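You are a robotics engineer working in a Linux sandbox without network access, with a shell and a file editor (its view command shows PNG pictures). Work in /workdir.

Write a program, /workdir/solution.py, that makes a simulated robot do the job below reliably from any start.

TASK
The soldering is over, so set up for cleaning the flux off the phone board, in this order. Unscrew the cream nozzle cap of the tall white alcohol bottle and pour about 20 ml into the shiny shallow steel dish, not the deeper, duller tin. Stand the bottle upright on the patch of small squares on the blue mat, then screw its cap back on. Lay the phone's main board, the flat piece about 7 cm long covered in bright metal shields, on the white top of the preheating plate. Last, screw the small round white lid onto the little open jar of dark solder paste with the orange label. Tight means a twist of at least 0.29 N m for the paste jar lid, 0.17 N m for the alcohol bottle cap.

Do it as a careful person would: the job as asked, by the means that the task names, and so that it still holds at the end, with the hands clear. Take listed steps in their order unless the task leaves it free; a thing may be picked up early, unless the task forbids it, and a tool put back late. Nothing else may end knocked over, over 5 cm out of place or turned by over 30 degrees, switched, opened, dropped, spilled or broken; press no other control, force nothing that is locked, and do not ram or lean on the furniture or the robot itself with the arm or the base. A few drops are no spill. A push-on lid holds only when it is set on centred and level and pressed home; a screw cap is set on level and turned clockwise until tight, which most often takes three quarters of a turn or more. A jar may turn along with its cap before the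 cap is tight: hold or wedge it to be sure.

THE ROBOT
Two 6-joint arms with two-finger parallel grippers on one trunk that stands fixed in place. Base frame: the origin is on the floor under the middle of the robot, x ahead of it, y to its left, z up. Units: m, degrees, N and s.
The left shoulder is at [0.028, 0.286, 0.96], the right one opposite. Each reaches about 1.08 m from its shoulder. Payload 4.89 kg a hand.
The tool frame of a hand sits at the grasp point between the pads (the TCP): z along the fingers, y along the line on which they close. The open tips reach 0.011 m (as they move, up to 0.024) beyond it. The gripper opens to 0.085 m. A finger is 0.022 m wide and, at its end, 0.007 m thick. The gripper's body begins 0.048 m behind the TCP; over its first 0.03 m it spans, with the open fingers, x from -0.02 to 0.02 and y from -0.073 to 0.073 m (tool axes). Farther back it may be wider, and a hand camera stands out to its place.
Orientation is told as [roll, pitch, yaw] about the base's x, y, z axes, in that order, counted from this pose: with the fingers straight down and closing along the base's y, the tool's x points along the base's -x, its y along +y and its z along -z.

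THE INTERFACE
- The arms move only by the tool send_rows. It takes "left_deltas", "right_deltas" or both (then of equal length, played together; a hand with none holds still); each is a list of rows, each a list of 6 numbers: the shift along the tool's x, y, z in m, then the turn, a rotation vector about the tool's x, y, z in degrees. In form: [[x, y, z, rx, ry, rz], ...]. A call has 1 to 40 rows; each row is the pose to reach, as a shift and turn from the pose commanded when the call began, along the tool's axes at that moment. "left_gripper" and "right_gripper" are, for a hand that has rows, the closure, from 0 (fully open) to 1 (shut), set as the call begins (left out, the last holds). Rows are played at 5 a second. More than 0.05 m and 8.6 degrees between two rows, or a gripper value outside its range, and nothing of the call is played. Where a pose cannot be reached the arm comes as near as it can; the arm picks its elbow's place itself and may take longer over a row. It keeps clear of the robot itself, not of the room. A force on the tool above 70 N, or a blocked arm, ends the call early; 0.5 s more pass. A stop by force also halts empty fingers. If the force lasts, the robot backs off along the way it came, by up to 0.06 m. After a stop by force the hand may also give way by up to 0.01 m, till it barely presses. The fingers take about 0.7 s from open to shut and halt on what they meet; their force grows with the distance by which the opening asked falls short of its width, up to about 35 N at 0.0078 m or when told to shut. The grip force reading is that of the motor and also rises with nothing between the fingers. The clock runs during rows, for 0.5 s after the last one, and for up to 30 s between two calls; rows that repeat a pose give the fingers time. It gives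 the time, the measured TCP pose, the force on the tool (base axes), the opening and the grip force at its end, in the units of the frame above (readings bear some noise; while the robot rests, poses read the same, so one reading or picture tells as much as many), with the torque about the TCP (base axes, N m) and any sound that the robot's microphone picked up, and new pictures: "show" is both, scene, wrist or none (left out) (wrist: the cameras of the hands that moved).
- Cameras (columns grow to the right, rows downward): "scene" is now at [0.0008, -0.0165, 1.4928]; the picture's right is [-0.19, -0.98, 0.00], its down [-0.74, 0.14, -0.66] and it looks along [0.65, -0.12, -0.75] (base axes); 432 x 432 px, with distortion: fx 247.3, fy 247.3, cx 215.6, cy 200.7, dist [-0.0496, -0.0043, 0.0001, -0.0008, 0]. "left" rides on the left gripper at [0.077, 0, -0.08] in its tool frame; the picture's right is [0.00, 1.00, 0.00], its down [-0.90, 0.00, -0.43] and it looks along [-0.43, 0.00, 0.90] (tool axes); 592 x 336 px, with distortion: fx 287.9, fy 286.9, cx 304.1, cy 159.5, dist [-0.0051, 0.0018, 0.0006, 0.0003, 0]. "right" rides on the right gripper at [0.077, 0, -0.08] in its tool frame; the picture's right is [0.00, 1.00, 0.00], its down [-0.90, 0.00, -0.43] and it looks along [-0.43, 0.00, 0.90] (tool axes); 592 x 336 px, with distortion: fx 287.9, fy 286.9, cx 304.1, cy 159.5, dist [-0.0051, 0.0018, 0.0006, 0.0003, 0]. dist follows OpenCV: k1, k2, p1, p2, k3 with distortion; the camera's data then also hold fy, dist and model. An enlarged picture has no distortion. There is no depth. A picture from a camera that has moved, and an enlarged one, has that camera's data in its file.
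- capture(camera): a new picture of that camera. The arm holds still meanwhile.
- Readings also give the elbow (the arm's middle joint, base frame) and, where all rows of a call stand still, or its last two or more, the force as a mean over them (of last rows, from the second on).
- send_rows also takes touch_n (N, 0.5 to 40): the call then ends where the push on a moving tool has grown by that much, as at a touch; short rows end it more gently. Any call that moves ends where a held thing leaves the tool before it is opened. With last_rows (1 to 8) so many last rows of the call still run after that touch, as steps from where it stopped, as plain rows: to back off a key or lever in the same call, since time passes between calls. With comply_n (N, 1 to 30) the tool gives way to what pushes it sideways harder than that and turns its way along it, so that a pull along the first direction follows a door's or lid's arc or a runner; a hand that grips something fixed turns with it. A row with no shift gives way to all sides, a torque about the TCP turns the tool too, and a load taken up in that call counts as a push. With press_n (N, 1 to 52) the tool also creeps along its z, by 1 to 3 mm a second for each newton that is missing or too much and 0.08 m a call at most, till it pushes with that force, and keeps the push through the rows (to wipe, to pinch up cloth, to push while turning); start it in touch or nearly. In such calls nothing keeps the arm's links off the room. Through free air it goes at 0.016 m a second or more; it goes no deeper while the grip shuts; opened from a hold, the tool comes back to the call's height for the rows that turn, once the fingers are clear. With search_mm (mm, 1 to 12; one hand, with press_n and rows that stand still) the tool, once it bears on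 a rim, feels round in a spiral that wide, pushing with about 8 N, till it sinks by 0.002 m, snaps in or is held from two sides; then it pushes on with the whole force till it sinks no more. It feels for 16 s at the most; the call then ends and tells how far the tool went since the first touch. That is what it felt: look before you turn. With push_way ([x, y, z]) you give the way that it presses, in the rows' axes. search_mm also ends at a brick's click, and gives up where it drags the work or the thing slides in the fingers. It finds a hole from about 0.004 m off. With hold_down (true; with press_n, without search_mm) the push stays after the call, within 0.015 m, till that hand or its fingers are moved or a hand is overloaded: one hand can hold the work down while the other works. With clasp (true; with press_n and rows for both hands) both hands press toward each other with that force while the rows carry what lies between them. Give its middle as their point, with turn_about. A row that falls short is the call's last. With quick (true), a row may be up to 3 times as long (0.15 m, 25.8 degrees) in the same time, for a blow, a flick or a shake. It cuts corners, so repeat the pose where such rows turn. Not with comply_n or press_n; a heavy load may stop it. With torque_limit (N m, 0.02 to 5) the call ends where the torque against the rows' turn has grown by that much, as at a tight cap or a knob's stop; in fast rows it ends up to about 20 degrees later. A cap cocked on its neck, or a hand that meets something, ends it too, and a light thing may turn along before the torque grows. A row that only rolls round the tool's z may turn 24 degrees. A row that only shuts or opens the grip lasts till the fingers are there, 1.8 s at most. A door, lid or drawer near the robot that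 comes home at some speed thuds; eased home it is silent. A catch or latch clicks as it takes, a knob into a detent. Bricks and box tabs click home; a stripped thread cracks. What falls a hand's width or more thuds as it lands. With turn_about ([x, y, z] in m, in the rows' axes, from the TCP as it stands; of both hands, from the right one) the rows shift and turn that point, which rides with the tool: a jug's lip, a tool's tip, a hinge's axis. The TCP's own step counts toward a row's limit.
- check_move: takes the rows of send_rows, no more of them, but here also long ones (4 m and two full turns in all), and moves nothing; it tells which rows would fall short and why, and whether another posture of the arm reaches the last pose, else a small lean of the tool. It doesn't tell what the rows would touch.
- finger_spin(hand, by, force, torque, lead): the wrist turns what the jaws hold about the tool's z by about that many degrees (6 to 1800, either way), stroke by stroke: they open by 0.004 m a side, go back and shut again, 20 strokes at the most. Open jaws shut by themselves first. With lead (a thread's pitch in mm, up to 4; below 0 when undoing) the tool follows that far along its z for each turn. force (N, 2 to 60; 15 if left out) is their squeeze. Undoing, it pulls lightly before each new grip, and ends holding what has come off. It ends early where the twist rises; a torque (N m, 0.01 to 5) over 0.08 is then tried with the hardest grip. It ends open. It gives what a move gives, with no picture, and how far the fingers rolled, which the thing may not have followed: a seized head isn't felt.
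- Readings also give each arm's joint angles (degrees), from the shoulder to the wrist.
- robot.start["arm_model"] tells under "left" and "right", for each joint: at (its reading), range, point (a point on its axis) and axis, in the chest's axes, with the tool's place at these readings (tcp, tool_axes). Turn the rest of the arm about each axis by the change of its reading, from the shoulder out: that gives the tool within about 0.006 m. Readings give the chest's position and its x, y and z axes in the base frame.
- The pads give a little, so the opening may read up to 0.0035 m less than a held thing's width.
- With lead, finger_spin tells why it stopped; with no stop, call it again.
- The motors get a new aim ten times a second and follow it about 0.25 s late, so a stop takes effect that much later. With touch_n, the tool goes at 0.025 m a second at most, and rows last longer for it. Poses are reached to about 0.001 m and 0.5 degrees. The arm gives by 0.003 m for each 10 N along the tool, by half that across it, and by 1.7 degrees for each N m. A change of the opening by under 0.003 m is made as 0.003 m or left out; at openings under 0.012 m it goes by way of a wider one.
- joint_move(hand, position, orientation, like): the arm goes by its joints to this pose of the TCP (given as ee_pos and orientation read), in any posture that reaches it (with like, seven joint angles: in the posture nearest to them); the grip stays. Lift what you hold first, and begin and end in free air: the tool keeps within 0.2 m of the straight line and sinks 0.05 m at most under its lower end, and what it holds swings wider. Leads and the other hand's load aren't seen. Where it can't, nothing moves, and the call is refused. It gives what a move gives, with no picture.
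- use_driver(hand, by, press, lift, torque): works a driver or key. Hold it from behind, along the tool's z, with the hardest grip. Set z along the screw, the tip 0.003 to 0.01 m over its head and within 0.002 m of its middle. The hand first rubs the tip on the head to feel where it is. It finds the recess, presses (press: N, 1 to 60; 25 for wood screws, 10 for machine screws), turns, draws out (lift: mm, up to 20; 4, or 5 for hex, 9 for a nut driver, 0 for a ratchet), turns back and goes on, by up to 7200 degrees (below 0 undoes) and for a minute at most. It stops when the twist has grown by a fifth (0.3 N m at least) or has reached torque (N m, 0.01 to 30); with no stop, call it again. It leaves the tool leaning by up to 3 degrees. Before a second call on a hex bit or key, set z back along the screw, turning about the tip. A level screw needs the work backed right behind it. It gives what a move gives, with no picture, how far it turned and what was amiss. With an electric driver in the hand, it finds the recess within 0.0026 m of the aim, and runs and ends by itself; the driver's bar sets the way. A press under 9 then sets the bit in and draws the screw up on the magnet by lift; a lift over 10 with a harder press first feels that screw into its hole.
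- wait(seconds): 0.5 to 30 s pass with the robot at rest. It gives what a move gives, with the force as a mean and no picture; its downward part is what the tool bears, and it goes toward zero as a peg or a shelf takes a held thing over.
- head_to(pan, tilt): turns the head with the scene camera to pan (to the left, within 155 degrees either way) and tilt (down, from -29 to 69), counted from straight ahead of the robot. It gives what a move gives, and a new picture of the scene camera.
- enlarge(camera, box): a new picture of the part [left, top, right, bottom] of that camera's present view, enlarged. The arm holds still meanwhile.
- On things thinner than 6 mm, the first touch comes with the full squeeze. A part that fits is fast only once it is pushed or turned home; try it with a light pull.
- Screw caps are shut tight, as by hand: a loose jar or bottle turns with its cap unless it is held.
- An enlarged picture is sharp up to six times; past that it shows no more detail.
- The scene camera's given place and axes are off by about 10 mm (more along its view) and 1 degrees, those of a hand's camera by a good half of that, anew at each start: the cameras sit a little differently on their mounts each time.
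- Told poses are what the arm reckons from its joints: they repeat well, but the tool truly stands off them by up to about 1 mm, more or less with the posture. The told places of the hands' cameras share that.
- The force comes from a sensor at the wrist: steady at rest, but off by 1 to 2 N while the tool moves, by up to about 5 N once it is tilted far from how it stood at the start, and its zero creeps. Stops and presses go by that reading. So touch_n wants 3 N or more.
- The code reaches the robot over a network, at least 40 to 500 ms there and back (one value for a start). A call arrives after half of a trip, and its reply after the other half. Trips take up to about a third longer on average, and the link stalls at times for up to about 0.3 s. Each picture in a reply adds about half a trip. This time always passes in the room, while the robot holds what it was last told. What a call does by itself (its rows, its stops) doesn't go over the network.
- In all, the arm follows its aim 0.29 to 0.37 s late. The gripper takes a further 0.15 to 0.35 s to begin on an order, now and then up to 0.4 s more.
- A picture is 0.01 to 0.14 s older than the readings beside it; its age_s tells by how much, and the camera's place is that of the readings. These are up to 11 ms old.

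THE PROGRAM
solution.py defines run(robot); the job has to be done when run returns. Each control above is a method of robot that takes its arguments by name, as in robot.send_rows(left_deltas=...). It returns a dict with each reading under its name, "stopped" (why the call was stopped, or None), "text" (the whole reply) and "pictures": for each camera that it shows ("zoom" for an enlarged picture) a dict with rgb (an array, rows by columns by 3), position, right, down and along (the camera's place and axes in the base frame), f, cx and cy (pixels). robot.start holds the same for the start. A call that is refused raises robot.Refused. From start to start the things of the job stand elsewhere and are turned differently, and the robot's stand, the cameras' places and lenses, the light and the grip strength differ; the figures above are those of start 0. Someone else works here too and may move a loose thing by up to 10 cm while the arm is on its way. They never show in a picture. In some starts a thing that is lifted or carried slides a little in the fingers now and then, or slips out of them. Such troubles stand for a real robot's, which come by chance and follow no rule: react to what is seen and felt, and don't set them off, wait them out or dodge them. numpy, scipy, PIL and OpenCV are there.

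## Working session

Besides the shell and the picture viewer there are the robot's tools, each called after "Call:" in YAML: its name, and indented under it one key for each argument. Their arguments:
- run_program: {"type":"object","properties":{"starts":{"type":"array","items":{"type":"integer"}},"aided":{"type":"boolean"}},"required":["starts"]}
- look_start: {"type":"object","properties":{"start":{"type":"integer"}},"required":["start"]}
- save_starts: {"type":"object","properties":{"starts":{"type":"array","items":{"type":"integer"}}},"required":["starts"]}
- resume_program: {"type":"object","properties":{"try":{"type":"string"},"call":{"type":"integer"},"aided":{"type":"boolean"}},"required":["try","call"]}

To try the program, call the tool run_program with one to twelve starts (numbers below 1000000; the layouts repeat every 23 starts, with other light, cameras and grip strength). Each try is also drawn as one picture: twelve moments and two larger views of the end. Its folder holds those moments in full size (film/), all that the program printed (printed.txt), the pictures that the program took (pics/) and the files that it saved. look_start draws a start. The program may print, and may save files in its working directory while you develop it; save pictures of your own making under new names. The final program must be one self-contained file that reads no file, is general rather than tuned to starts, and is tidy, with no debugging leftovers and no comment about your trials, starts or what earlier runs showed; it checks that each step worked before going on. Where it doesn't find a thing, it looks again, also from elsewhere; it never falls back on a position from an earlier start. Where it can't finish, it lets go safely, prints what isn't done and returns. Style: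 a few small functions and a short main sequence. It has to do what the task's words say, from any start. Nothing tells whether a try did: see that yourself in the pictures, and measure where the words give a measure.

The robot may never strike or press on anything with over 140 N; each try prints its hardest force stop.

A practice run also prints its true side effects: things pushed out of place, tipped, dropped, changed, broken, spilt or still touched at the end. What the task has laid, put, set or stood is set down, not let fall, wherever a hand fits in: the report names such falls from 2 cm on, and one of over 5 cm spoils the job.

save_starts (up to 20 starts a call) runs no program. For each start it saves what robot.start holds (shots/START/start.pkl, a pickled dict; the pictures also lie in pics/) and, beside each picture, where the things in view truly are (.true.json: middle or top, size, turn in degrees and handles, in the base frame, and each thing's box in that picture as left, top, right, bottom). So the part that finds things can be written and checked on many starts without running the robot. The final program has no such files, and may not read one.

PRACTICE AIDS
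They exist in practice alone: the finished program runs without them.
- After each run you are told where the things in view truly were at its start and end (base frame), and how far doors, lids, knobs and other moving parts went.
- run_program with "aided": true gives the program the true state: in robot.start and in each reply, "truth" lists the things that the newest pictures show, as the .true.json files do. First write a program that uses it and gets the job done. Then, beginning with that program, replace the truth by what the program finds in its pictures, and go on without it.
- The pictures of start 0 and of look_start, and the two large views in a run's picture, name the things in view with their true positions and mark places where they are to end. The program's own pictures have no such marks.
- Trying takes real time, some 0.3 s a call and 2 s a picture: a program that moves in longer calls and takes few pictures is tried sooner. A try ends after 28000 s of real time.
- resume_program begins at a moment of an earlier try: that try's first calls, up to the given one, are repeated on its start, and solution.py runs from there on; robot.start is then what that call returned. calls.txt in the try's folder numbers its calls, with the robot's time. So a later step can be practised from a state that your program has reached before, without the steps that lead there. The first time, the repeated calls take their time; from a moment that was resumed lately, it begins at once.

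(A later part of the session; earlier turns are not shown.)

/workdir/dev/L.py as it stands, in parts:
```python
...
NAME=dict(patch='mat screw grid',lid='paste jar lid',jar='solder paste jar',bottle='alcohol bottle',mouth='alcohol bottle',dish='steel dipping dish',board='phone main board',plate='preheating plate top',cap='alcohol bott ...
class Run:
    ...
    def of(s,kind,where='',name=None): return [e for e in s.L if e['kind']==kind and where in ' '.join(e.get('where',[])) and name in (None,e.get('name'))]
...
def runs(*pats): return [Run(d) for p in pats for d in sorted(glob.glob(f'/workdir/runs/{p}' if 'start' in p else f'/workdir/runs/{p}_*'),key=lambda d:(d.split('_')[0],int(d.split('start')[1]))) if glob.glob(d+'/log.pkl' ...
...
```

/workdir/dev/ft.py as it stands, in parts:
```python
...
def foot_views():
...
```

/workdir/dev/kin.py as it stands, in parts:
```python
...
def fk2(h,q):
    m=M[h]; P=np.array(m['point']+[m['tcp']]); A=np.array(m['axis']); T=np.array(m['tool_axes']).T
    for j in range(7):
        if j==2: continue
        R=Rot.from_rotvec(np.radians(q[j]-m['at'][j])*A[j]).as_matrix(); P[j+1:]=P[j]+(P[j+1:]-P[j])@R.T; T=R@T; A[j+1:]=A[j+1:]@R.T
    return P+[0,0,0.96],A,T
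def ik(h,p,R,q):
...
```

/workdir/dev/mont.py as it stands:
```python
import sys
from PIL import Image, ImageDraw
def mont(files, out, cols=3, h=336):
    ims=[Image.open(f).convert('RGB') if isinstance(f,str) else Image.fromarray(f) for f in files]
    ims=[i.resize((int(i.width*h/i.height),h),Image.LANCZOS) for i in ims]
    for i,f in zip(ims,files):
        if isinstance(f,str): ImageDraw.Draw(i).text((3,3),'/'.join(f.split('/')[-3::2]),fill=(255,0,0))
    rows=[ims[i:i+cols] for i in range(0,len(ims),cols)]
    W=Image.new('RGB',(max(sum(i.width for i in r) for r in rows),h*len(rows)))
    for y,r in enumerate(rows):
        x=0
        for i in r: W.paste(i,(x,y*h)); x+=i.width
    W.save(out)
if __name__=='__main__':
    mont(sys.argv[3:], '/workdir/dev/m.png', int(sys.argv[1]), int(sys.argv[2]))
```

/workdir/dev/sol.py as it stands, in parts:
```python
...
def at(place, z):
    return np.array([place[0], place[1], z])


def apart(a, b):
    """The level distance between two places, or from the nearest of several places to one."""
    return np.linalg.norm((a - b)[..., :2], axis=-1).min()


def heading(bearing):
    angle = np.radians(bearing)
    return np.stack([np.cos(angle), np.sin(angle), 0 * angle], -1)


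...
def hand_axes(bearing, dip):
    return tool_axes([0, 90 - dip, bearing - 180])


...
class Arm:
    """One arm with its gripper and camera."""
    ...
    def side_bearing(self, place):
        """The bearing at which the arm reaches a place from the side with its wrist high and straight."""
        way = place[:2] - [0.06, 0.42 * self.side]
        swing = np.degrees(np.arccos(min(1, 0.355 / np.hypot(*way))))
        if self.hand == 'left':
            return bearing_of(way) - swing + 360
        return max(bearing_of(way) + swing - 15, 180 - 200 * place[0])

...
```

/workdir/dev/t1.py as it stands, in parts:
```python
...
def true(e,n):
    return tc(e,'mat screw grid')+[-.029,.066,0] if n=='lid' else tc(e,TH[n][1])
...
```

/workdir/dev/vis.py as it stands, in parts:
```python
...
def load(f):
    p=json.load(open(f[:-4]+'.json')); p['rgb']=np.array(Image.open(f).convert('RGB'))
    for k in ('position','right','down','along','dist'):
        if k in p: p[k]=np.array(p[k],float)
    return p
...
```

```bash
cd /workdir/dev; cat ft.py; cat sl.py; cat kin.py; python - <<'E'
from L import *
for r in runs('027'):
    tw=[]
    for w in ('cap_bottle','tighten_lid'):
        c=[e for e in r.of('call',w) if 'screw' in ' '.join(e['where'])]
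        tw.append(max([e['R']['left_torque'][2] for e in c]) if c else None)
    lv=[e['value'] for e in r.L if e['kind']=='level']
    print(r.id,len(r.calls),'t',r.L[-1]['R']['t'],tw,[round((l-lv[0])*3420,1) for l in lv][-5:],[round(e['score'],2) for e in r.of('search','close_jar','lid')][-1:])
E
ls /workdir/runs/027_start5; cat /workdir/runs/027_start5/printed.txt
```

```text
from L import *
import os
up=hand_axes(0,SIDEWAYS)
def foot_views():
    if os.path.exists('ft.pkl'): return pickle.load(open('ft.pkl','rb'))
    D=[]
    for r in runs('027'):
        for e in r.of('call','bottle_foot'):
            n=e['n']; P,A=r.pose(n,'right'); S=max((s for s in r.of('search','bottle_foot') if s['n']==n),key=lambda s:s['score'])
            D.append(dict(id=r.id[9:],n=n,pic=r.pic(n),cal=r.cal['right'],true=up@A.T@(tc(e,'bottle')-P)-.053*Z,tilt=e['T']['alcohol bottle']['tilt'],found=S['found'],score=S['score']))
    pickle.dump(D,open('ft.pkl','wb')); return D
from L import *
# changes of held things in the hand
for r in runs(*sys.argv[1:]):
    last={}; o=[]
    for n,e in r.calls.items():
        for h,names in (('right',('bottle','board')),('left',('cap','lid'))):
            if h+'_ee_pos' not in e['R']: continue
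            if e['R'][h+'_finger_force']<8: last.pop(h,None); continue
            P,A=r.pose(n,h)
            for nm in names:
                b=e['fresh'].get(NAME[nm])
                if b and e['name']!='send_rows' and np.linalg.norm(b['centre']-P)<.04:
                    q=A.T@(b['centre']-P)*1000
                    if h in last and np.linalg.norm(q-last[h])>2: o.append(short(f"{n} {nm} {q-last[h]}"))
                    last[h]=q
        for x in e['extra']:
            if 'sound' in x or 'left the tool' in x: o.append(f"{n} {e['where'][-1]} {x[:60]}")
    print(r.id,'; '.join(o))
import numpy as np, pickle
from scipy.spatial.transform import Rotation as Rot
np.set_printoptions(precision=4, suppress=True, linewidth=200)
M=pickle.load(open('/workdir/shots/0/start.pkl','rb'))['arm_model']
def fk(h,q):
    m=M[h]; P=np.array(m['point']+[m['tcp']]); A=np.array(m['axis'])
    for j in range(7):
        if j==2: continue
        R=Rot.from_rotvec(np.radians(q[j]-m['at'][j])*A[j]); P[j+1:]=P[j]+R.apply(P[j+1:]-P[j]); 
        if j<6: A[j+1:]=R.apply(A[j+1:])
    return P+[0,0,0.96]
def fk2(h,q):
    m=M[h]; P=np.array(m['point']+[m['tcp']]); A=np.array(m['axis']); T=np.array(m['tool_axes']).T
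    for j in range(7):
        if j==2: continue
        R=Rot.from_rotvec(np.radians(q[j]-m['at'][j])*A[j]).as_matrix(); P[j+1:]=P[j]+(P[j+1:]-P[j])@R.T; T=R@T; A[j+1:]=A[j+1:]@R.T
    return P+[0,0,0.96],A,T
def ik(h,p,R,q):
    q=np.array(q,float); idx=[0,1,3,4,5,6]
    for _ in range(60):
        P,A,T=fk2(h,q); e=np.r_[p-P[-1],.3*Rot.from_matrix(R@T.T).as_rotvec()]
        if np.linalg.norm(e)<1e-4: break
        J=np.array([np.r_[np.cross(A[j],P[-1]-P[j]),.3*A[j]] for j in idx]).T
        d=np.degrees(np.linalg.solve(J.T@J+1e-4*np.eye(6),J.T@e)); q[idx]+=d/max(1,np.abs(d).max()/10)
    return q,P,np.linalg.norm(e)
027_start3 137 t 244.1 [None, None] [np.float64(0.0), np.float64(0.0), np.float64(0.0), np.float64(0.0)] []
027_start5 365 t 610.2 [0.32, 0.46] [np.float64(1.0), np.float64(10.3), np.float64(18.5), np.float64(20.9), np.float64(20.5)] [np.float64(0.43)]
027_start6 115 t 176.3 [None, None] [np.float64(0.0), np.float64(0.0), np.float64(0.0), np.float64(0.0), np.float64(0.0)] []
027_start7 374 t 582.0 [0.3, 0.45] [np.float64(5.1), np.float64(13.3), np.float64(18.1), np.float64(19.5), np.float64(19.5)] [np.float64(0.39)]
027_start10 359 t 602.1 [0.31, 0.47] [np.float64(12.0), np.float64(18.5), np.float64(18.5), np.float64(21.9), np.float64(21.5)] [np.float64(0.46)]
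027_start11 371 t 708.6 [0.29, 0.47] [np.float64(1.7), np.float64(10.9), np.float64(18.5), np.float64(18.8), np.float64(18.8)] [np.float64(0.45)]
027_start13 372 t 647.3 [0.27, 0.42] [np.float64(0.3), np.float64(7.9), np.float64(15.4), np.float64(19.2), np.float64(18.8)] [np.float64(0.4)]
027_start14 336 t 500.9 [0.28, None] [np.float64(0.3), np.float64(8.6), np.float64(18.5), np.float64(20.9), np.float64(20.9)] [np.float64(0.47)]
027_start15 359 t 601.9 [0.31, 0.47] [np.float64(2.4), np.float64(9.6), np.float64(17.1), np.float64(20.2), np.float64(19.5)] [np.float64(0.39)]
027_start16 121 t 185.1 [None, None] [np.float64(0.0), np.float64(0.0), np.float64(-0.3), np.float64(0.0), np.float64(0.0)] []
027_start18 118 t 200.0 [None, None] [np.float64(0.0), np.float64(0.0), np.float64(0.3), np.float64(0.0), np.float64(0.0)] []
027_start21 112 t 186.7 [None, None] [np.float64(0.0), np.float64(-0.3), np.float64(-0.3)] []
calls.txt
film
film.png
log.pkl
pics
printed.txt
solution.py
```

```bash
cd /workdir/dev; python sl.py 027 024 023 022 021 020 2>&1 | cut -c1-330
```

```text
027_start3 
027_start5 144 cap [-1.8 -0.9 -0.6]
027_start6 
027_start7 234 play:308 stopped in row 1 (right hand): the held thing left the tool;
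027_start10 
027_start11 
027_start13 
027_start14 
027_start15 169 cap [0. -0.1 -3.4]
027_start16 
027_start18 
027_start21 97 cap [-0.5 0.1 -2.9]
024_start2 
024_start3 
024_start8 230 board [3.2 0.4 0.9]
024_start9 94 bottle [-6.2 0.1 3.1]
024_start14 
024_start15 94 bottle [-16.3 -0.1 7.]; 144 cap [-0.2 0.3 -2.7]
024_start18 
024_start21 149 cap [0.8 1.1 -3.5]
023_start53 59 play:295 stopped in row 1 (right hand): the held thing left the tool;; 73 play:295 stopped in row 3 (right hand): the held thing left the tool;; 87 play:295 stopped in row 3 (right hand): the held thing left the tool;
023_start56 60 play:295 stopped in row 3 (right hand): the held thing left the tool;; 74 play:295 stopped in row 3 (right hand): the held thing left the tool;; 88 play:295 stopped in row 3 (right hand): the held thing left the tool;
023_start58 59 play:295 stopped in row 1 (right hand): the held thing left the tool;; 72 play:295 stopped in row 1 (right hand): the held thing left the tool;; 85 play:295 stopped in row 1 (right hand): the held thing left the tool;; 87 play:295 stopped in row 2 (right hand): the held thing left the tool;
022_start0 47 play:294 stopped in row 1 (right hand): the held thing left the tool;; 112 play:294 stopped in row 3 (right hand): the held thing left the tool;; 152 play:294 stopped in row 1 (right hand): the held thing left the tool;; 236 play:294 stopped in row 1 (right hand): the held thing left the tool;; 253 play:294 stopped
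022_start12 38 play:294 stopped in row 1 (right hand): the held thing left the tool;; 53 play:294 stopped in row 1 (right hand): the held thing left the tool;; 70 play:294 stopped in row 1 (right hand): the held thing left the tool;; 133 play:294 stopped in row 1 (right hand): the held thing left the tool;; 148 play:294 stopped 
022_start53 59 play:294 stopped in row 1 (right hand): the held thing left the tool;; 98 play:294 stopped in row 7 (right hand): the held thing left the tool;; 115 play:294 stopped in row 1 (right hand): the held thing left the tool;; 130 play:294 stopped in row 1 (right hand): the held thing left the tool;; 147 play:294 stopped
022_start56 38 play:294 stopped in row 1 (right hand): the held thing left the tool;; 68 play:294 stopped in row 1 (right hand): the held thing left the tool;; 98 play:294 stopped in row 1 (right hand): the held thing left the tool;; 147 play:294 stopped in row 1 (right hand): the held thing left the tool;; 249 play:294 stopped 
022_start58 36 play:294 stopped in row 1 (right hand): the held thing left the tool;; 51 play:294 stopped in row 1 (right hand): the held thing left the tool;; 67 play:294 stopped in row 1 (right hand): the held thing left the tool;; 82 play:294 stopped in row 1 (right hand): the held thing left the tool;; 97 play:294 stopped in
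021_start0 79 play:294 stopped in row 7 (right hand): the held thing left the tool;; 247 play:294 stopped in row 3 (right hand): the held thing left the tool;
021_start49 59 play:294 stopped in row 1 (right hand): the held thing left the tool;; 78 play:294 stopped in row 3 (right hand): the held thing left the tool;; 201 play:294 stopped in row 3 (right hand): the held thing left the tool;
021_start53 100 play:294 stopped in row 3 (right hand): the held thing left the tool;; 113 play:294 stopped in row 1 (right hand): the held thing left the tool;; 128 play:294 stopped in row 7 (right hand): the held thing left the tool;; 143 play:294 stopped in row 1 (right hand): the held thing left the tool;; 158 play:294 stopp
021_start58 43 play:294 stopped in row 1 (right hand): the held thing left the tool;; 56 play:294 stopped in row 1 (right hand): the held thing left the tool;; 70 play:294 stopped in row 2 (right hand): the held thing left the tool;; 104 play:294 stopped in row 1 (right hand): the held thing left the tool;; 118 play:294 stopped 
020_start0 76 play:294 stopped in row 3 (right hand): the held thing left the tool;; 127 play:294 stopped in row 3 (right hand): the held thing left the tool;; 173 play:294 stopped in row 1 (right hand): the held thing left the tool;
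020_start49 89 play:294 stopped in row 3 (right hand): the held thing left the tool;; 152 play:294 stopped in row 3 (right hand): the held thing left the tool;
020_start53 93 play:294 stopped in row 3 (right hand): the held thing left the tool;; 106 play:294 stopped in row 3 (right hand): the held thing left the tool;; 117 play:294 stopped in row 1 (right hand): the held thing left the tool;; 166 play:294 stopped in row 1 (right hand): the held thing left the tool;; 179 play:294 stoppe
020_start56 85 play:294 stopped in row 3 (right hand): the held thing left the tool;
020_start58 71 play:294 stopped in row 1 (right hand): the held thing left the tool;; 83 play:294 stopped in row 1 (right hand): the held thing left the tool;; 147 play:294 stopped in row 2 (right hand): the held thing left the tool;; 179 play:294 stopped in row 3 (right hand): the held thing left the tool;
```

```bash
cd /workdir/dev; python - <<'E'
from ft import *
D=foot_views()
for i in sorted(set(d['id'] for d in D),key=int):
    print(i,' '.join(f"{d['tilt']:.0f}:{d['score']:.2f}/{np.linalg.norm(d['found'][:3]-d['true'])*1000:.0f}" for d in D if d['id']==i))
E
```

```text
3 1:0.94/1 1:0.95/2 41:0.63/2 54:0.36/1 57:0.34/1 60:0.25/13
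5 0:0.84/1 0:0.93/1 40:0.72/2 53:0.43/1 56:0.39/2 59:0.36/1 62:0.35/1 65:0.42/23 68:0.35/2 71:0.35/24 74:0.33/1 77:0.36/9 80:0.39/8 83:0.40/9 86:0.43/8 89:0.47/8 92:0.42/8 92:0.48/8 0:0.94/1 0:0.93/1
6 0:0.95/1 0:0.96/1 40:0.69/1 53:0.38/1 56:0.34/9 59:0.32/9 62:0.30/9 65:0.27/9
7 0:0.93/0 0:0.90/0 40:0.72/1 53:0.54/1 56:0.48/1 59:0.45/1 62:0.36/1 65:0.36/1 68:0.37/1 71:0.43/1 74:0.43/1 77:0.42/1 80:0.44/1 83:0.45/0 86:0.45/1 89:0.44/1 92:0.45/0 94:0.42/1 94:0.42/0 0:0.90/1 0:0.95/1
10 1:0.94/2 1:0.93/1 41:0.72/1 54:0.40/4 57:0.37/4 60:0.37/4 63:0.38/1 66:0.34/1 69:0.31/14 72:0.32/14 75:0.31/1 77:0.41/6 81:0.42/6 84:0.44/6 87:0.48/6 90:0.41/6 92:0.47/6 92:0.43/6 93:0.44/6 1:0.95/1 1:0.96/1
11 0:0.79/1 0:0.95/1 40:0.76/1 53:0.53/1 56:0.47/1 59:0.41/1 62:0.36/1 65:0.35/1 68:0.35/0 71:0.34/1 74:0.34/7 77:0.31/2 80:0.39/8 83:0.32/1 86:0.32/14 89:0.35/2 92:0.38/2 95:0.38/2 95:0.38/2 0:0.94/1 0:0.95/1
13 0:0.84/1 0:0.91/1 40:0.65/1 53:0.46/1 56:0.43/1 59:0.38/1 62:0.36/1 65:0.34/1 68:0.35/1 71:0.39/1 74:0.37/1 77:0.37/1 80:0.38/1 83:0.37/0 86:0.38/1 89:0.40/1 92:0.38/1 93:0.33/1 0:0.87/0 0:0.94/1
14 0:0.87/0 0:0.85/0 40:0.69/1 53:0.52/1 56:0.47/1 59:0.45/1 62:0.45/1 65:0.46/1 68:0.47/1 71:0.47/0 74:0.45/0 77:0.45/1 80:0.44/1 83:0.44/1 86:0.54/1 89:0.52/1 92:0.52/1 92:0.49/1 0:0.78/1 0:0.94/1
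15 0:0.94/1 0:0.97/1 40:0.82/2 53:0.55/1 56:0.51/1 59:0.48/1 62:0.49/1 65:0.49/1 68:0.45/2 71:0.45/2 74:0.44/1 77:0.44/2 80:0.45/1 83:0.48/2 86:0.53/1 89:0.54/2 92:0.50/2 93:0.50/2 0:0.96/1 0:0.98/1
16 0:0.95/1 0:0.94/1 40:0.65/1 53:0.37/1 56:0.31/3 59:0.34/3 62:0.31/3 65:0.32/14 68:0.32/19 71:0.27/2
18 0:0.80/0 0:0.91/1 40:0.59/1 53:0.40/1 56:0.38/1 59:0.36/1 62:0.36/2 65:0.36/27 68:0.29/2
21 0:0.77/2 1:0.93/1 40:0.64/1 53:0.37/1 56:0.29/3
```

```bash
cd /workdir/dev; python L.py 027_start7 226 246 board | cut -c1-200; python L.py 027_start14 -8 0 | cut -c1-220
```

```text
027_start7
226 t362 lay_board:730 look r [513.9 -165.6 809.2] [0.1 0.3 37.9] F[1. 0.6 0.3] Tz 0.0 w48.1/0.0 
       board [ 515. -165.  751.] 127.0 0
226 ? board span 0.008 err [-0.7 -0.5] turn 128 score 0.79 cpu 0.0
227 t364 lay_board:730 r [514. -165.5 781.8] [0.1 0.3 38.4] F[-0.1 0.8 0.3] Tz 0.0 w48.1/0.1 {tn: 10} 
228 t364 lay_board:730 look r [514. -165.5 781.8] [0.1 0.3 38.4] F[-0.1 0.8 0.3] Tz 0.0 w48.1/0.1 
       board [ 515. -165.  751.] 127.0 0
228 ? board span 0.008 err [-0.9 -0.9] turn 129 score 0.74 cpu 0.0
229 t366 lay_board:730 r [514. -165.6 781.9] [0.1 0.3 38.4] F[-0.1 0.9 0.3] Tz 0.0 w48.1/0.0 
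230 t366 lay_board:730 r [514.1 -165.5 781.1] [0.1 0.3 38.4] F[-0.6 1. 1.] Tz 0.0 w48.1/0.1 {tn: 5} 
231 t370 lay_board:730 r [514.1 -165.4 771.] [0.1 0.3 38.4] F[0. 0.3 1.5] Tz 0.0 w48.1/0.1 {tn: 4} STOP 12 (rig
232 t370 lay_board:730 l [520. 379.8 1039.7] [-0.2 -0.1 -0.1] F[0.2 0.5 0.1] Tz -0.01 w40.5/0.1 
233 t371 lay_board:730 r [514.2 -165.3 772.1] [0.1 0.3 38.4] F[-0.5 1. 0.5] Tz 0.0 w48.1/0.0 
234 t374 lay_board:730 r [514.6 -165.5 772.5] [0.1 0. 38.5] F[-0.3 0. 4.2] Tz -0.01 w38.4/2.1 {right: 0.56} STOP 1 (righ
235 t375 lay_board:730 r [514.4 -165.6 771.7] [0.2 -0.1 38.5] F[0.2 0.9 0.6] Tz -0.01 w48.3/0.1 {right: 0.44} 
236 t377 lay_board:730 r [513.8 -165.7 859.2] [0.1 -0.1 38.5] F[-0.3 0.6 0.7] Tz -0.01 w48.3/0.0 
237 t378 lay_board:730 r [513.8 -165.7 858.9] [0.1 0. 38.5] F[-0.3 0.6 0.8] Tz -0.01 w48.3/0.0 
238 t379 lay_board:730 r [513.8 -165.7 859.] [0.1 -0.1 38.5] F[-0.7 0.7 0.8] Tz -0.01 w48.3/0.0 
239 t379 lay_board:730 look r [513.8 -165.7 859.] [0.1 -0.1 38.5] F[-0.7 0.7 0.8] Tz -0.01 w48.3/0.0 
       board [ 515. -166.  751.] 129.0 0
239 ? board span 0.012 err [-0.8 0.3] turn 130 score 0.81 cpu 0.0
240 t382 lay_board:730 r [514.1 -165.7 808.8] [0.2 0. 39.5] F[0.6 1.2 0.1] Tz -0.01 w48.3/0.1 {tn: 10} 
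241 t382 lay_board:730 look r [514.1 -165.7 808.8] [0.2 0. 39.5] F[0.6 1.2 0.1] Tz -0.01 w48.3/0.1 
       board [ 515. -166.  751.] 129.0 0
241 ? board span 0.008 err [-0.5 0.2] turn 130 score 0.80 cpu 0.0
242 t384 lay_board:730 r [514. -165.7 780.5] [0.2 0. 39.5] F[-0.3 1.2 0.] Tz -0.01 w48.3/0.0 {tn: 10} 
243 t384 lay_board:730 look r [514. -165.7 780.5] [0.2 0. 39.5] F[-0.3 1.2 0.] Tz -0.01 w48.3/0.0 
       board [ 515. -166.  751.] 129.0 0
243 ? board span 0.008 err [-0.5 -0.] turn 130 score 0.75 cpu 0.0
244 t386 lay_board:730 r [514. -165.7 780.7] [0.2 0. 39.5] F[-0.6 1.1 -0.2] Tz -0.01 w48.3/0.0 
245 t386 lay_board:730 r [513.9 -165.3 779.5] [0.2 0. 39.5] F[0.2 0.5 0.4] Tz -0.01 w48.3/0.0 {tn: 5} 
246 t389 lay_board:730 r [514.2 -165.7 771.] [0.1 0. 39.5] F[0.3 1.2 1.4] Tz 0.01 w48.3/0.1 {tn: 4} STOP 12 (rig
027_start14
328 t484 close_jar:782 look l [539.3 174.7 843.2] [ 0.1 0. -144.2] F[0.6 -0.5 -1.] Tz 0.0 w36.0/44.8 
328 ? jar span 0.012 err [0.3 16.1] turn 0 score 0.00 cpu 0.0
329 t486 close_jar:786 l [606.2 194.9 842.5] [ 0.1 0. -144.2] F[-0.4 -1.3 -0.3] Tz -0.02 w36.0/45.3 
330 t490 close_jar:787 l [606.1 194.8 843.] [ 0.2 0. -41.9] F[0.8 0.3 -0.5] Tz -0.02 w36.0/44.5 
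331 t491 close_jar:787 r [520.6 -380.2 1040.1] [-0.2 0.2 -0.1] F[1.3 -0.3 -0.4] Tz 0.0 w55.2/0.1 {right: 0.35} 
332 t495 close_jar:787 r [616.8 115.2 1040.] [-0.3 67.9 -82.3] F[1.6 3.1 0.6] Tz 0.27 w55.2/0.0 
333 t497 close_jar:787 r [616.7 115.2 824.9] [ 0. 68.1 -82.] F[1.2 2.3 1.5] Tz 0.22 w55.2/0.0 
334 t497 close_jar:787 look r [616.7 115.2 824.9] [ 0. 68.1 -82.] F[1.2 2.3 1.5] Tz 0.22 w55.2/0.0 
335 t499 close_jar:787 r [610.3 183.6 809.5] [ 2.1 68.1 -80.1] F[1.2 1.8 0.3] Tz 0.2 w55.2/0.0 
336 t501 close_jar:787 l [605.1 195.3 843.8] [ 0.2 -0.1 -42.] F[0. -0.5 -0.2] Tz -0.01 w36.0/45.2 {seconds: 1} 
```

```bash
cd /workdir/dev; python - <<'E'
from L import *
from kin import fk2,ik
np.set_printoptions(precision=3)
r=runs('027_start14')[0]
e=r.calls[335]; q=e['R']['right_joint angles']; print(q); P,A,T=fk2('right',q); print(P[3:]); print(A[3:])
print({k:(v.get('centre'),v.get('size')) for k,v in e['T'].items() if 'tin' in k})
for r in runs('027','024'):
    o=[]
    for w in ('open_bottle','pour','stand_bottle','tighten_lid'):
        c=r.of('call',w)
        if c:
            Ps=[fk2('right',e['R']['right_joint angles'])[0] for e in c]; P=min(Ps,key=lambda P:min(P[4,2],P[5,2])); o.append(f'{w[:5]} {P[4]} {P[5,2]:.3f}')
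    tin=[v['centre'] for k,v in r.L[-1]['T'].items() if 'tin' in k and 'scrap' in k]
    print(r.id[3:],tin[0][:2],*o)
E
```

```text
[22.1, 60.9, 0.0, 83.9, 176.8, 26.0, 124.0]
[[ 0.401 -0.274  1.167]
 [ 0.611 -0.189  0.846]
 [ 0.563 -0.071  0.846]
 [ 0.629  0.053  0.862]
 [ 0.612  0.183  0.809]]
[[-0.376  0.927  0.   ]
 [ 0.376 -0.927 -0.   ]
 [-0.786 -0.319 -0.53 ]
 [-0.123  0.92  -0.372]]
{'preheating plate top': (None, [0.196, 0.116]), 'scrap tin': ([0.605, -0.21, 0.768], [0.064, 0.064, 0.036]), 'preheating plate switch': ([0.667, -0.19, 0.775], None), 'preheating plate cord': ([0.731, 0.056, 0.766], None), 'preheating plate': ([0.754, -0.11, 0.789], [0.22, 0.152, 0.079]), 'preheating plate plug': ([0.825, 0.09, 0.792], [0.036, 0.04, 0.043])}
_start3 [0.655, -0.16] open_ [ 0.521 -0.369  0.852] 0.852 pour [ 0.523 -0.371  0.855] 0.855
_start5 [0.655, -0.21] open_ [ 0.342 -0.435  0.934] 0.934 pour [ 0.474 -0.404  0.898] 0.898 stand [ 0.463 -0.272  0.858] 0.858 tight [ 0.569 -0.24   0.837] 0.837
_start6 [0.655, -0.16] open_ [ 0.487 -0.289  0.852] 0.852 pour [ 0.488 -0.288  0.855] 0.855
_start7 [0.605, -0.21] open_ [ 0.371 -0.358  0.883] 0.883 pour [ 0.371 -0.358  0.883] 0.883 stand [ 0.52  -0.265  0.857] 0.857 tight [ 0.44  -0.256  0.836] 0.836
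_start10 [0.605, -0.26] open_ [ 0.345 -0.418  0.954] 0.954 pour [ 0.381 -0.447  0.9  ] 0.900 stand [ 0.396 -0.318  0.861] 0.861 tight [ 0.508 -0.286  0.837] 0.836
_start11 [0.655, -0.21] open_ [ 0.331 -0.496  0.932] 0.932 pour [ 0.5   -0.43   0.905] 0.905 stand [ 0.552 -0.266  0.857] 0.857 tight [ 0.431 -0.256  0.837] 0.837
_start13 [0.705, -0.16] open_ [ 0.384 -0.41   0.854] 0.854 pour [ 0.384 -0.41   0.854] 0.854 stand [ 0.631 -0.218  0.856] 0.856 tight [ 0.534 -0.239  0.836] 0.836
_start14 [0.605, -0.21] open_ [ 0.346 -0.425  0.957] 0.957 pour [ 0.346 -0.424  0.958] 0.958 stand [ 0.481 -0.269  0.856] 0.856 tight [ 0.61  -0.188  0.845] 0.845
_start15 [0.655, -0.16] open_ [ 0.465 -0.375  0.854] 0.854 pour [ 0.465 -0.375  0.854] 0.854 stand [ 0.588 -0.219  0.858] 0.857 tight [ 0.501 -0.223  0.835] 0.835
_start16 [0.655, -0.16] open_ [ 0.45  -0.353  0.854] 0.854 pour [ 0.45  -0.352  0.855] 0.855
_start18 [0.605, -0.21] open_ [ 0.336 -0.487  0.972] 0.972 pour [ 0.411 -0.421  0.908] 0.908
_start21 [0.705, -0.16] open_ [ 0.346 -0.461  0.887] 0.887 pour [ 0.346 -0.463  0.89 ] 0.890
_start2 [0.655, -0.21] open_ [ 0.338 -0.39   0.853] 0.853 pour [ 0.338 -0.39   0.854] 0.854 stand [ 0.565 -0.267  0.857] 0.857 tight [ 0.443 -0.274  0.837] 0.837
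_start3 [0.655, -0.16] open_ [ 0.522 -0.369  0.853] 0.853 pour [ 0.522 -0.37   0.853] 0.853 stand [ 0.581 -0.218  0.857] 0.857
_start8 [0.655, -0.16] open_ [ 0.334 -0.402  0.853] 0.853 pour [ 0.334 -0.401  0.854] 0.854 stand [ 0.58  -0.218  0.858] 0.858 tight [ 0.457 -0.227  0.836] 0.836
_start9 [0.655, -0.16] open_ [ 0.485 -0.301  0.854] 0.854 pour [ 0.485 -0.302  0.855] 0.855 stand [ 0.573 -0.222  0.857] 0.857 tight [ 0.462 -0.238  0.836] 0.836
_start14 [0.605, -0.21] open_ [ 0.139 -0.454  1.087] 1.087
_start15 [0.654, -0.174] open_ [ 0.466 -0.375  0.854] 0.854 pour [ 0.466 -0.375  0.855] 0.855 stand [ 0.587 -0.221  0.875] 0.875
_start18 [0.605, -0.21] open_ [ 0.08  -0.437  1.135] 1.135
_start21 [0.705, -0.16] open_ [ 0.321 -0.453  0.854] 0.854 pour [ 0.322 -0.453  0.856] 0.856 stand [ 0.59  -0.218  0.86 ] 0.860
```

View /workdir/runs/027_start14/film.png

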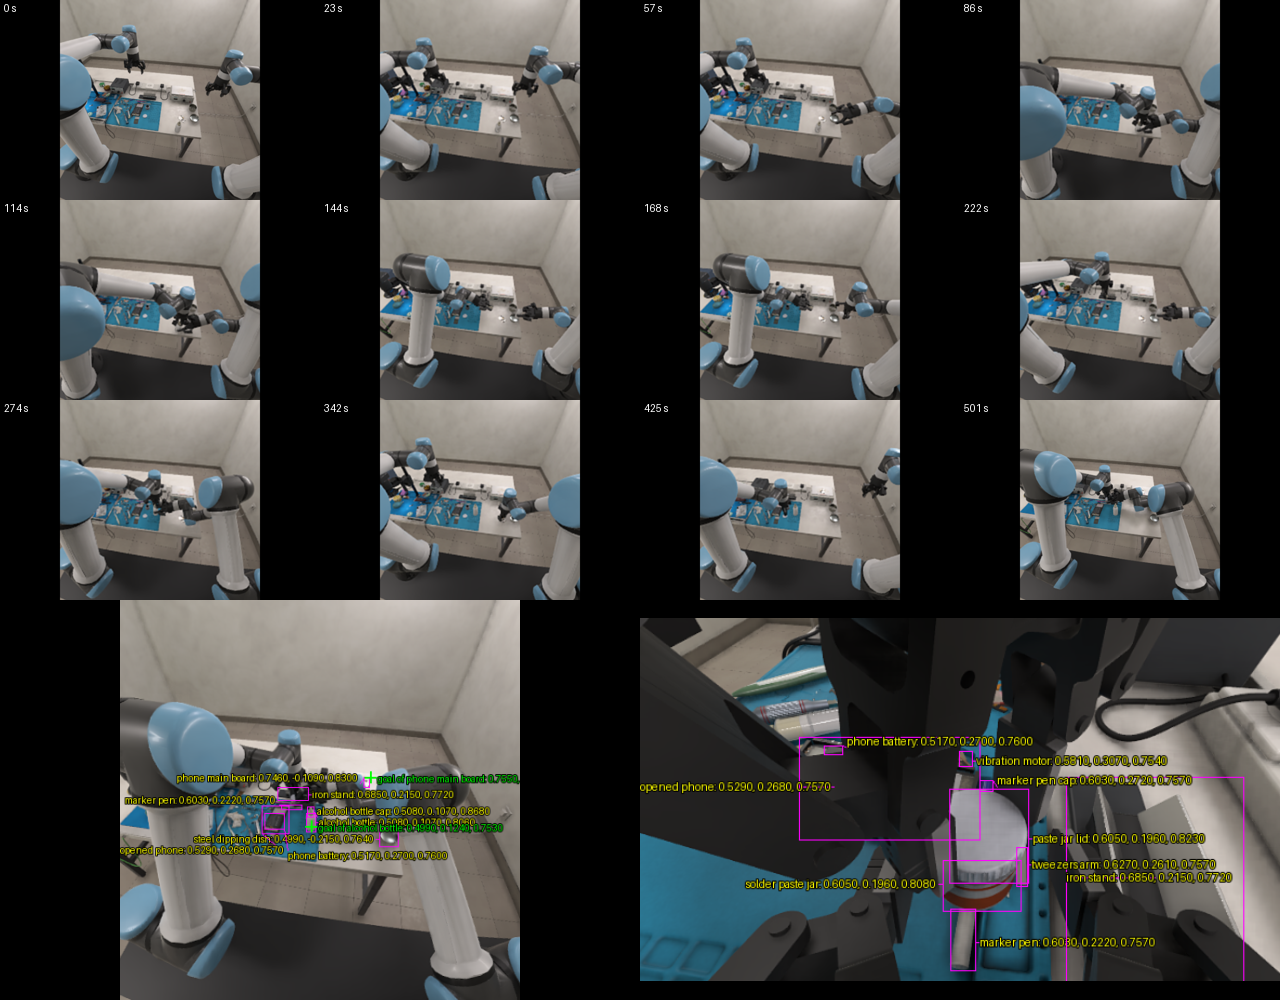

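```bash
cd /workdir/dev; python - <<'E'
from L import *
from kin import fk2,ik
np.set_printoptions(precision=3)
a=Arm(None,'right')
for x,y in [(.42,.05),(.42,.2),(.5,.1),(.5,.25),(.6,.1),(.6,.25),(.68,.15),(.68,.28)]:
    p=np.array([x,y,.753+.095]); o=[]
    for add in (0,5,8,12):
        b=a.side_bearing(p)+add
        q,P,err=ik('right',p-.011*heading(b)-.043*Z,hand_axes(b,22),[22.1, 60.9, 0.0, 83.9, 176.8, 26.0, 124.0])
        o.append(f'{b:.0f}: {P[4]} q5 {q[5]:.0f} q6 {q[6]:.0f}')
    print(x,y,*o,sep=' | ')
E
```

```text
0.42 | 0.05 | 96: [ 0.385 -0.33   0.862] q5 23 q6 111 | 101: [ 0.399 -0.328  0.883] q5 22 q6 98 | 104: [ 0.411 -0.326  0.896] q5 22 q6 90 | 108: [ 0.428 -0.321  0.913] q5 22 q6 79
0.42 | 0.2 | 105: [ 0.47  -0.18   0.843] q5 26 q6 124 | 110: [ 0.481 -0.177  0.86 ] q5 24 q6 113 | 113: [ 0.489 -0.174  0.872] q5 23 q6 105 | 117: [ 0.501 -0.169  0.889] q5 22 q6 94
0.5 | 0.1 | 93: [ 0.471 -0.282  0.844] q5 26 q6 124 | 98: [ 0.482 -0.282  0.86 ] q5 24 q6 113 | 101: [ 0.491 -0.281  0.872] q5 23 q6 105 | 105: [ 0.504 -0.278  0.889] q5 22 q6 94
0.5 | 0.25 | 105: [ 0.552 -0.129  0.843] q5 26 q6 125 | 110: [ 0.564 -0.127  0.859] q5 24 q6 113 | 113: [ 0.571 -0.124  0.871] q5 23 q6 106 | 117: [ 0.583 -0.118  0.888] q5 22 q6 95
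0.6 | 0.1 | 91: [ 0.553 -0.28   0.843] q5 26 q6 124 | 96: [ 0.565 -0.281  0.86 ] q5 24 q6 113 | 99: [ 0.573 -0.28   0.871] q5 23 q6 105 | 103: [ 0.587 -0.277  0.888] q5 22 q6 95
0.6 | 0.25 | 102: [ 0.628 -0.132  0.843] q5 26 q6 125 | 107: [ 0.64  -0.13   0.859] q5 24 q6 113 | 110: [ 0.648 -0.128  0.871] q5 23 q6 106 | 114: [ 0.66  -0.123  0.887] q5 22 q6 95
0.68 | 0.15 | 93: [ 0.647 -0.232  0.843] q5 26 q6 125 | 98: [ 0.659 -0.232  0.859] q5 24 q6 113 | 101: [ 0.667 -0.231  0.871] q5 23 q6 106 | 105: [ 0.68  -0.228  0.887] q5 22 q6 95
0.68 | 0.28 | 101: [ 0.704 -0.102  0.843] q5 26 q6 125 | 106: [ 0.716 -0.101  0.859] q5 24 q6 113 | 109: [ 0.724 -0.098  0.87 ] q5 23 q6 106 | 113: [ 0.737 -0.094  0.887] q5 22 q6 95
```

```bash
cd /workdir/dev; cat > clr.py <<'E'
from L import *
from kin import fk2,ik
np.set_printoptions(precision=3)
def truth(s):
    T={}
    for f in glob.glob(f'/workdir/shots/{s}/pics/*.true.json'):
        d=json.load(open(f)); d=d if isinstance(d,list) else d.get('things',d)
        for t in d: T[t['name']]=t
    return T
def box(P,c,s): return np.linalg.norm(np.maximum(np.abs(P-c)-np.array(s)/2,0),axis=-1).min()
def wrist(p,b,dip):
    q,P,err=ik('right',p,hand_axes(b,dip),[22.1, 60.9, 0.0, 83.9, 176.8, 26.0, 124.0]); return np.r_[np.linspace(P[4],P[5],8),np.linspace(P[5],P[6],8)]
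def clear(W,patch): return box(W,at(patch+[.255,-.234,0],.789),[.152,.22,.079])-.06, box(W,at(patch+[.106,-.334,0],.768),[.06,.06,.036])-.06
a=Arm(None,'right')
if __name__=='__main__':
  for s in range(23):
    T=truth(s); g=lambda n: np.array(T[NAME[n]].get('centre',T[NAME[n]].get('top'))) if NAME[n] in T else np.full(3,np.nan)
    patch,jar,lid,board=g('patch'),g('jar'),g('lid'),g('board')
    if np.isnan(patch+jar+lid+board).any(): print(s,'missing',patch,jar); continue
    others=np.array([jar,lid,board]); spots=[patch+[x,-.018,0] for x in np.linspace(-.058,.058,21)]
    spot=max(spots,key=lambda s:min(.11,apart(others,s))-.05*apart(s,patch))
    b=a.side_bearing(spot); o=[np.array(clear(wrist(at(spot,.753+.056)-.008*heading(b),b,24),patch))]
    for add in (0,6):
        across=heading(a.side_bearing(jar)+add+90); gap=(jar-spot)@across; p=at(jar+across*np.sign(gap)*max(.11-abs(gap),0),.753+.095); b=a.side_bearing(p)+add
        o+=[(p-patch)[:2],np.array(clear(wrist(p-.011*heading(b)-.043*Z,b,22),patch))]
    print(s,patch[:2],'jar',(jar-patch)[:2],'spot %.3f'%(spot-patch)[0],*o)
E
python clr.py
```

```text
0 [0.549 0.074] jar [-0.017  0.008] spot 0.058 [0.074 0.058] [-0.052  0.008] [0.169 0.118] [-0.055  0.003] [0.158 0.118]
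1 [0.549 0.124] jar [-0.122  0.034] spot 0.046 [0.075 0.046] [-0.122  0.034] [0.215 0.123] [-0.122  0.034] [0.201 0.118]
2 missing [0.549 0.124 0.753] [0.459 0.108 0.768]
3 missing [0.549 0.174 0.753] [0.425 0.165 0.769]
4 [0.599 0.124] jar [0.063 0.003] spot -0.058 [0.174 0.124] [0.063 0.003] [0.056 0.02 ] [0.063 0.003] [0.042 0.028]
5 [0.549 0.124] jar [0.043 0.016] spot -0.058 [0.17  0.115] [0.05  0.016] [0.063 0.017] [0.048 0.017] [0.051 0.026]
6 [0.549 0.174] jar [-0.012  0.013] spot 0.058 [0.056 0.024] [-0.057  0.005] [0.152 0.069] [-0.061 -0.001] [0.142 0.072]
7 [0.499 0.124] jar [-0.06   0.004] spot 0.052 [0.067 0.037] [-0.062  0.004] [0.163 0.087] [-0.066  0.002] [0.152 0.088]
8 [0.549 0.174] jar [-0.109 -0.018] spot 0.046 [0.066 0.029] [-0.109 -0.018] [0.203 0.119] [-0.109 -0.018] [0.189 0.114]
9 [0.549 0.174] jar [-0.094 -0.028] spot 0.046 [0.066 0.029] [-0.094 -0.028] [0.192 0.117] [-0.094 -0.028] [0.178 0.112]
10 [0.499 0.074] jar [0.051 0.02 ] spot -0.058 [0.176 0.135] [0.051 0.02 ] [0.068 0.028] [0.051 0.02 ] [0.054 0.034]
11 [0.549 0.124] jar [-0.123  0.003] spot 0.046 [0.075 0.046] [-0.123  0.003] [0.222 0.142] [-0.123  0.003] [0.208 0.136]
12 missing [0.549 0.074 0.753] [0.583 0.093 0.768]
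13 missing [0.599 0.174 0.753] [0.588 0.149 0.768]
14 missing [0.499 0.124 0.753] [0.555 0.186 0.768]
15 missing [0.549 0.174 0.753] [0.542 0.167 0.768]
16 missing [0.549 0.174 0.753] [0.593 0.179 0.768]
17 missing [0.499 0.124 0.753] [0.576 0.109 0.768]
18 [0.499 0.124] jar [0.044 0.06 ] spot 0.000 [0.114 0.067] [0.098 0.069] [ 0.021 -0.003] [0.09  0.072] [0.017 0.017]
19 [0.499 0.124] jar [0.003 0.011] spot -0.058 [0.166 0.105] [0.049 0.016] [0.06  0.011] [0.046 0.021] [0.048 0.022]
20 [0.549 0.174] jar [-0.113 -0.028] spot 0.046 [0.066 0.029] [-0.113 -0.028] [0.209 0.129] [-0.113 -0.028] [0.195 0.124]
21 [0.599 0.174] jar [0.055 0.055] spot 0.000 [0.111 0.061] [0.099 0.062] [ 0.019 -0.003] [0.092 0.065] [0.015 0.017]
22 [0.549 0.124] jar [ 0.068 -0.001] spot -0.058 [0.17  0.115] [ 0.068 -0.001] [0.05  0.015] [ 0.068 -0.001] [0.036 0.025]
```

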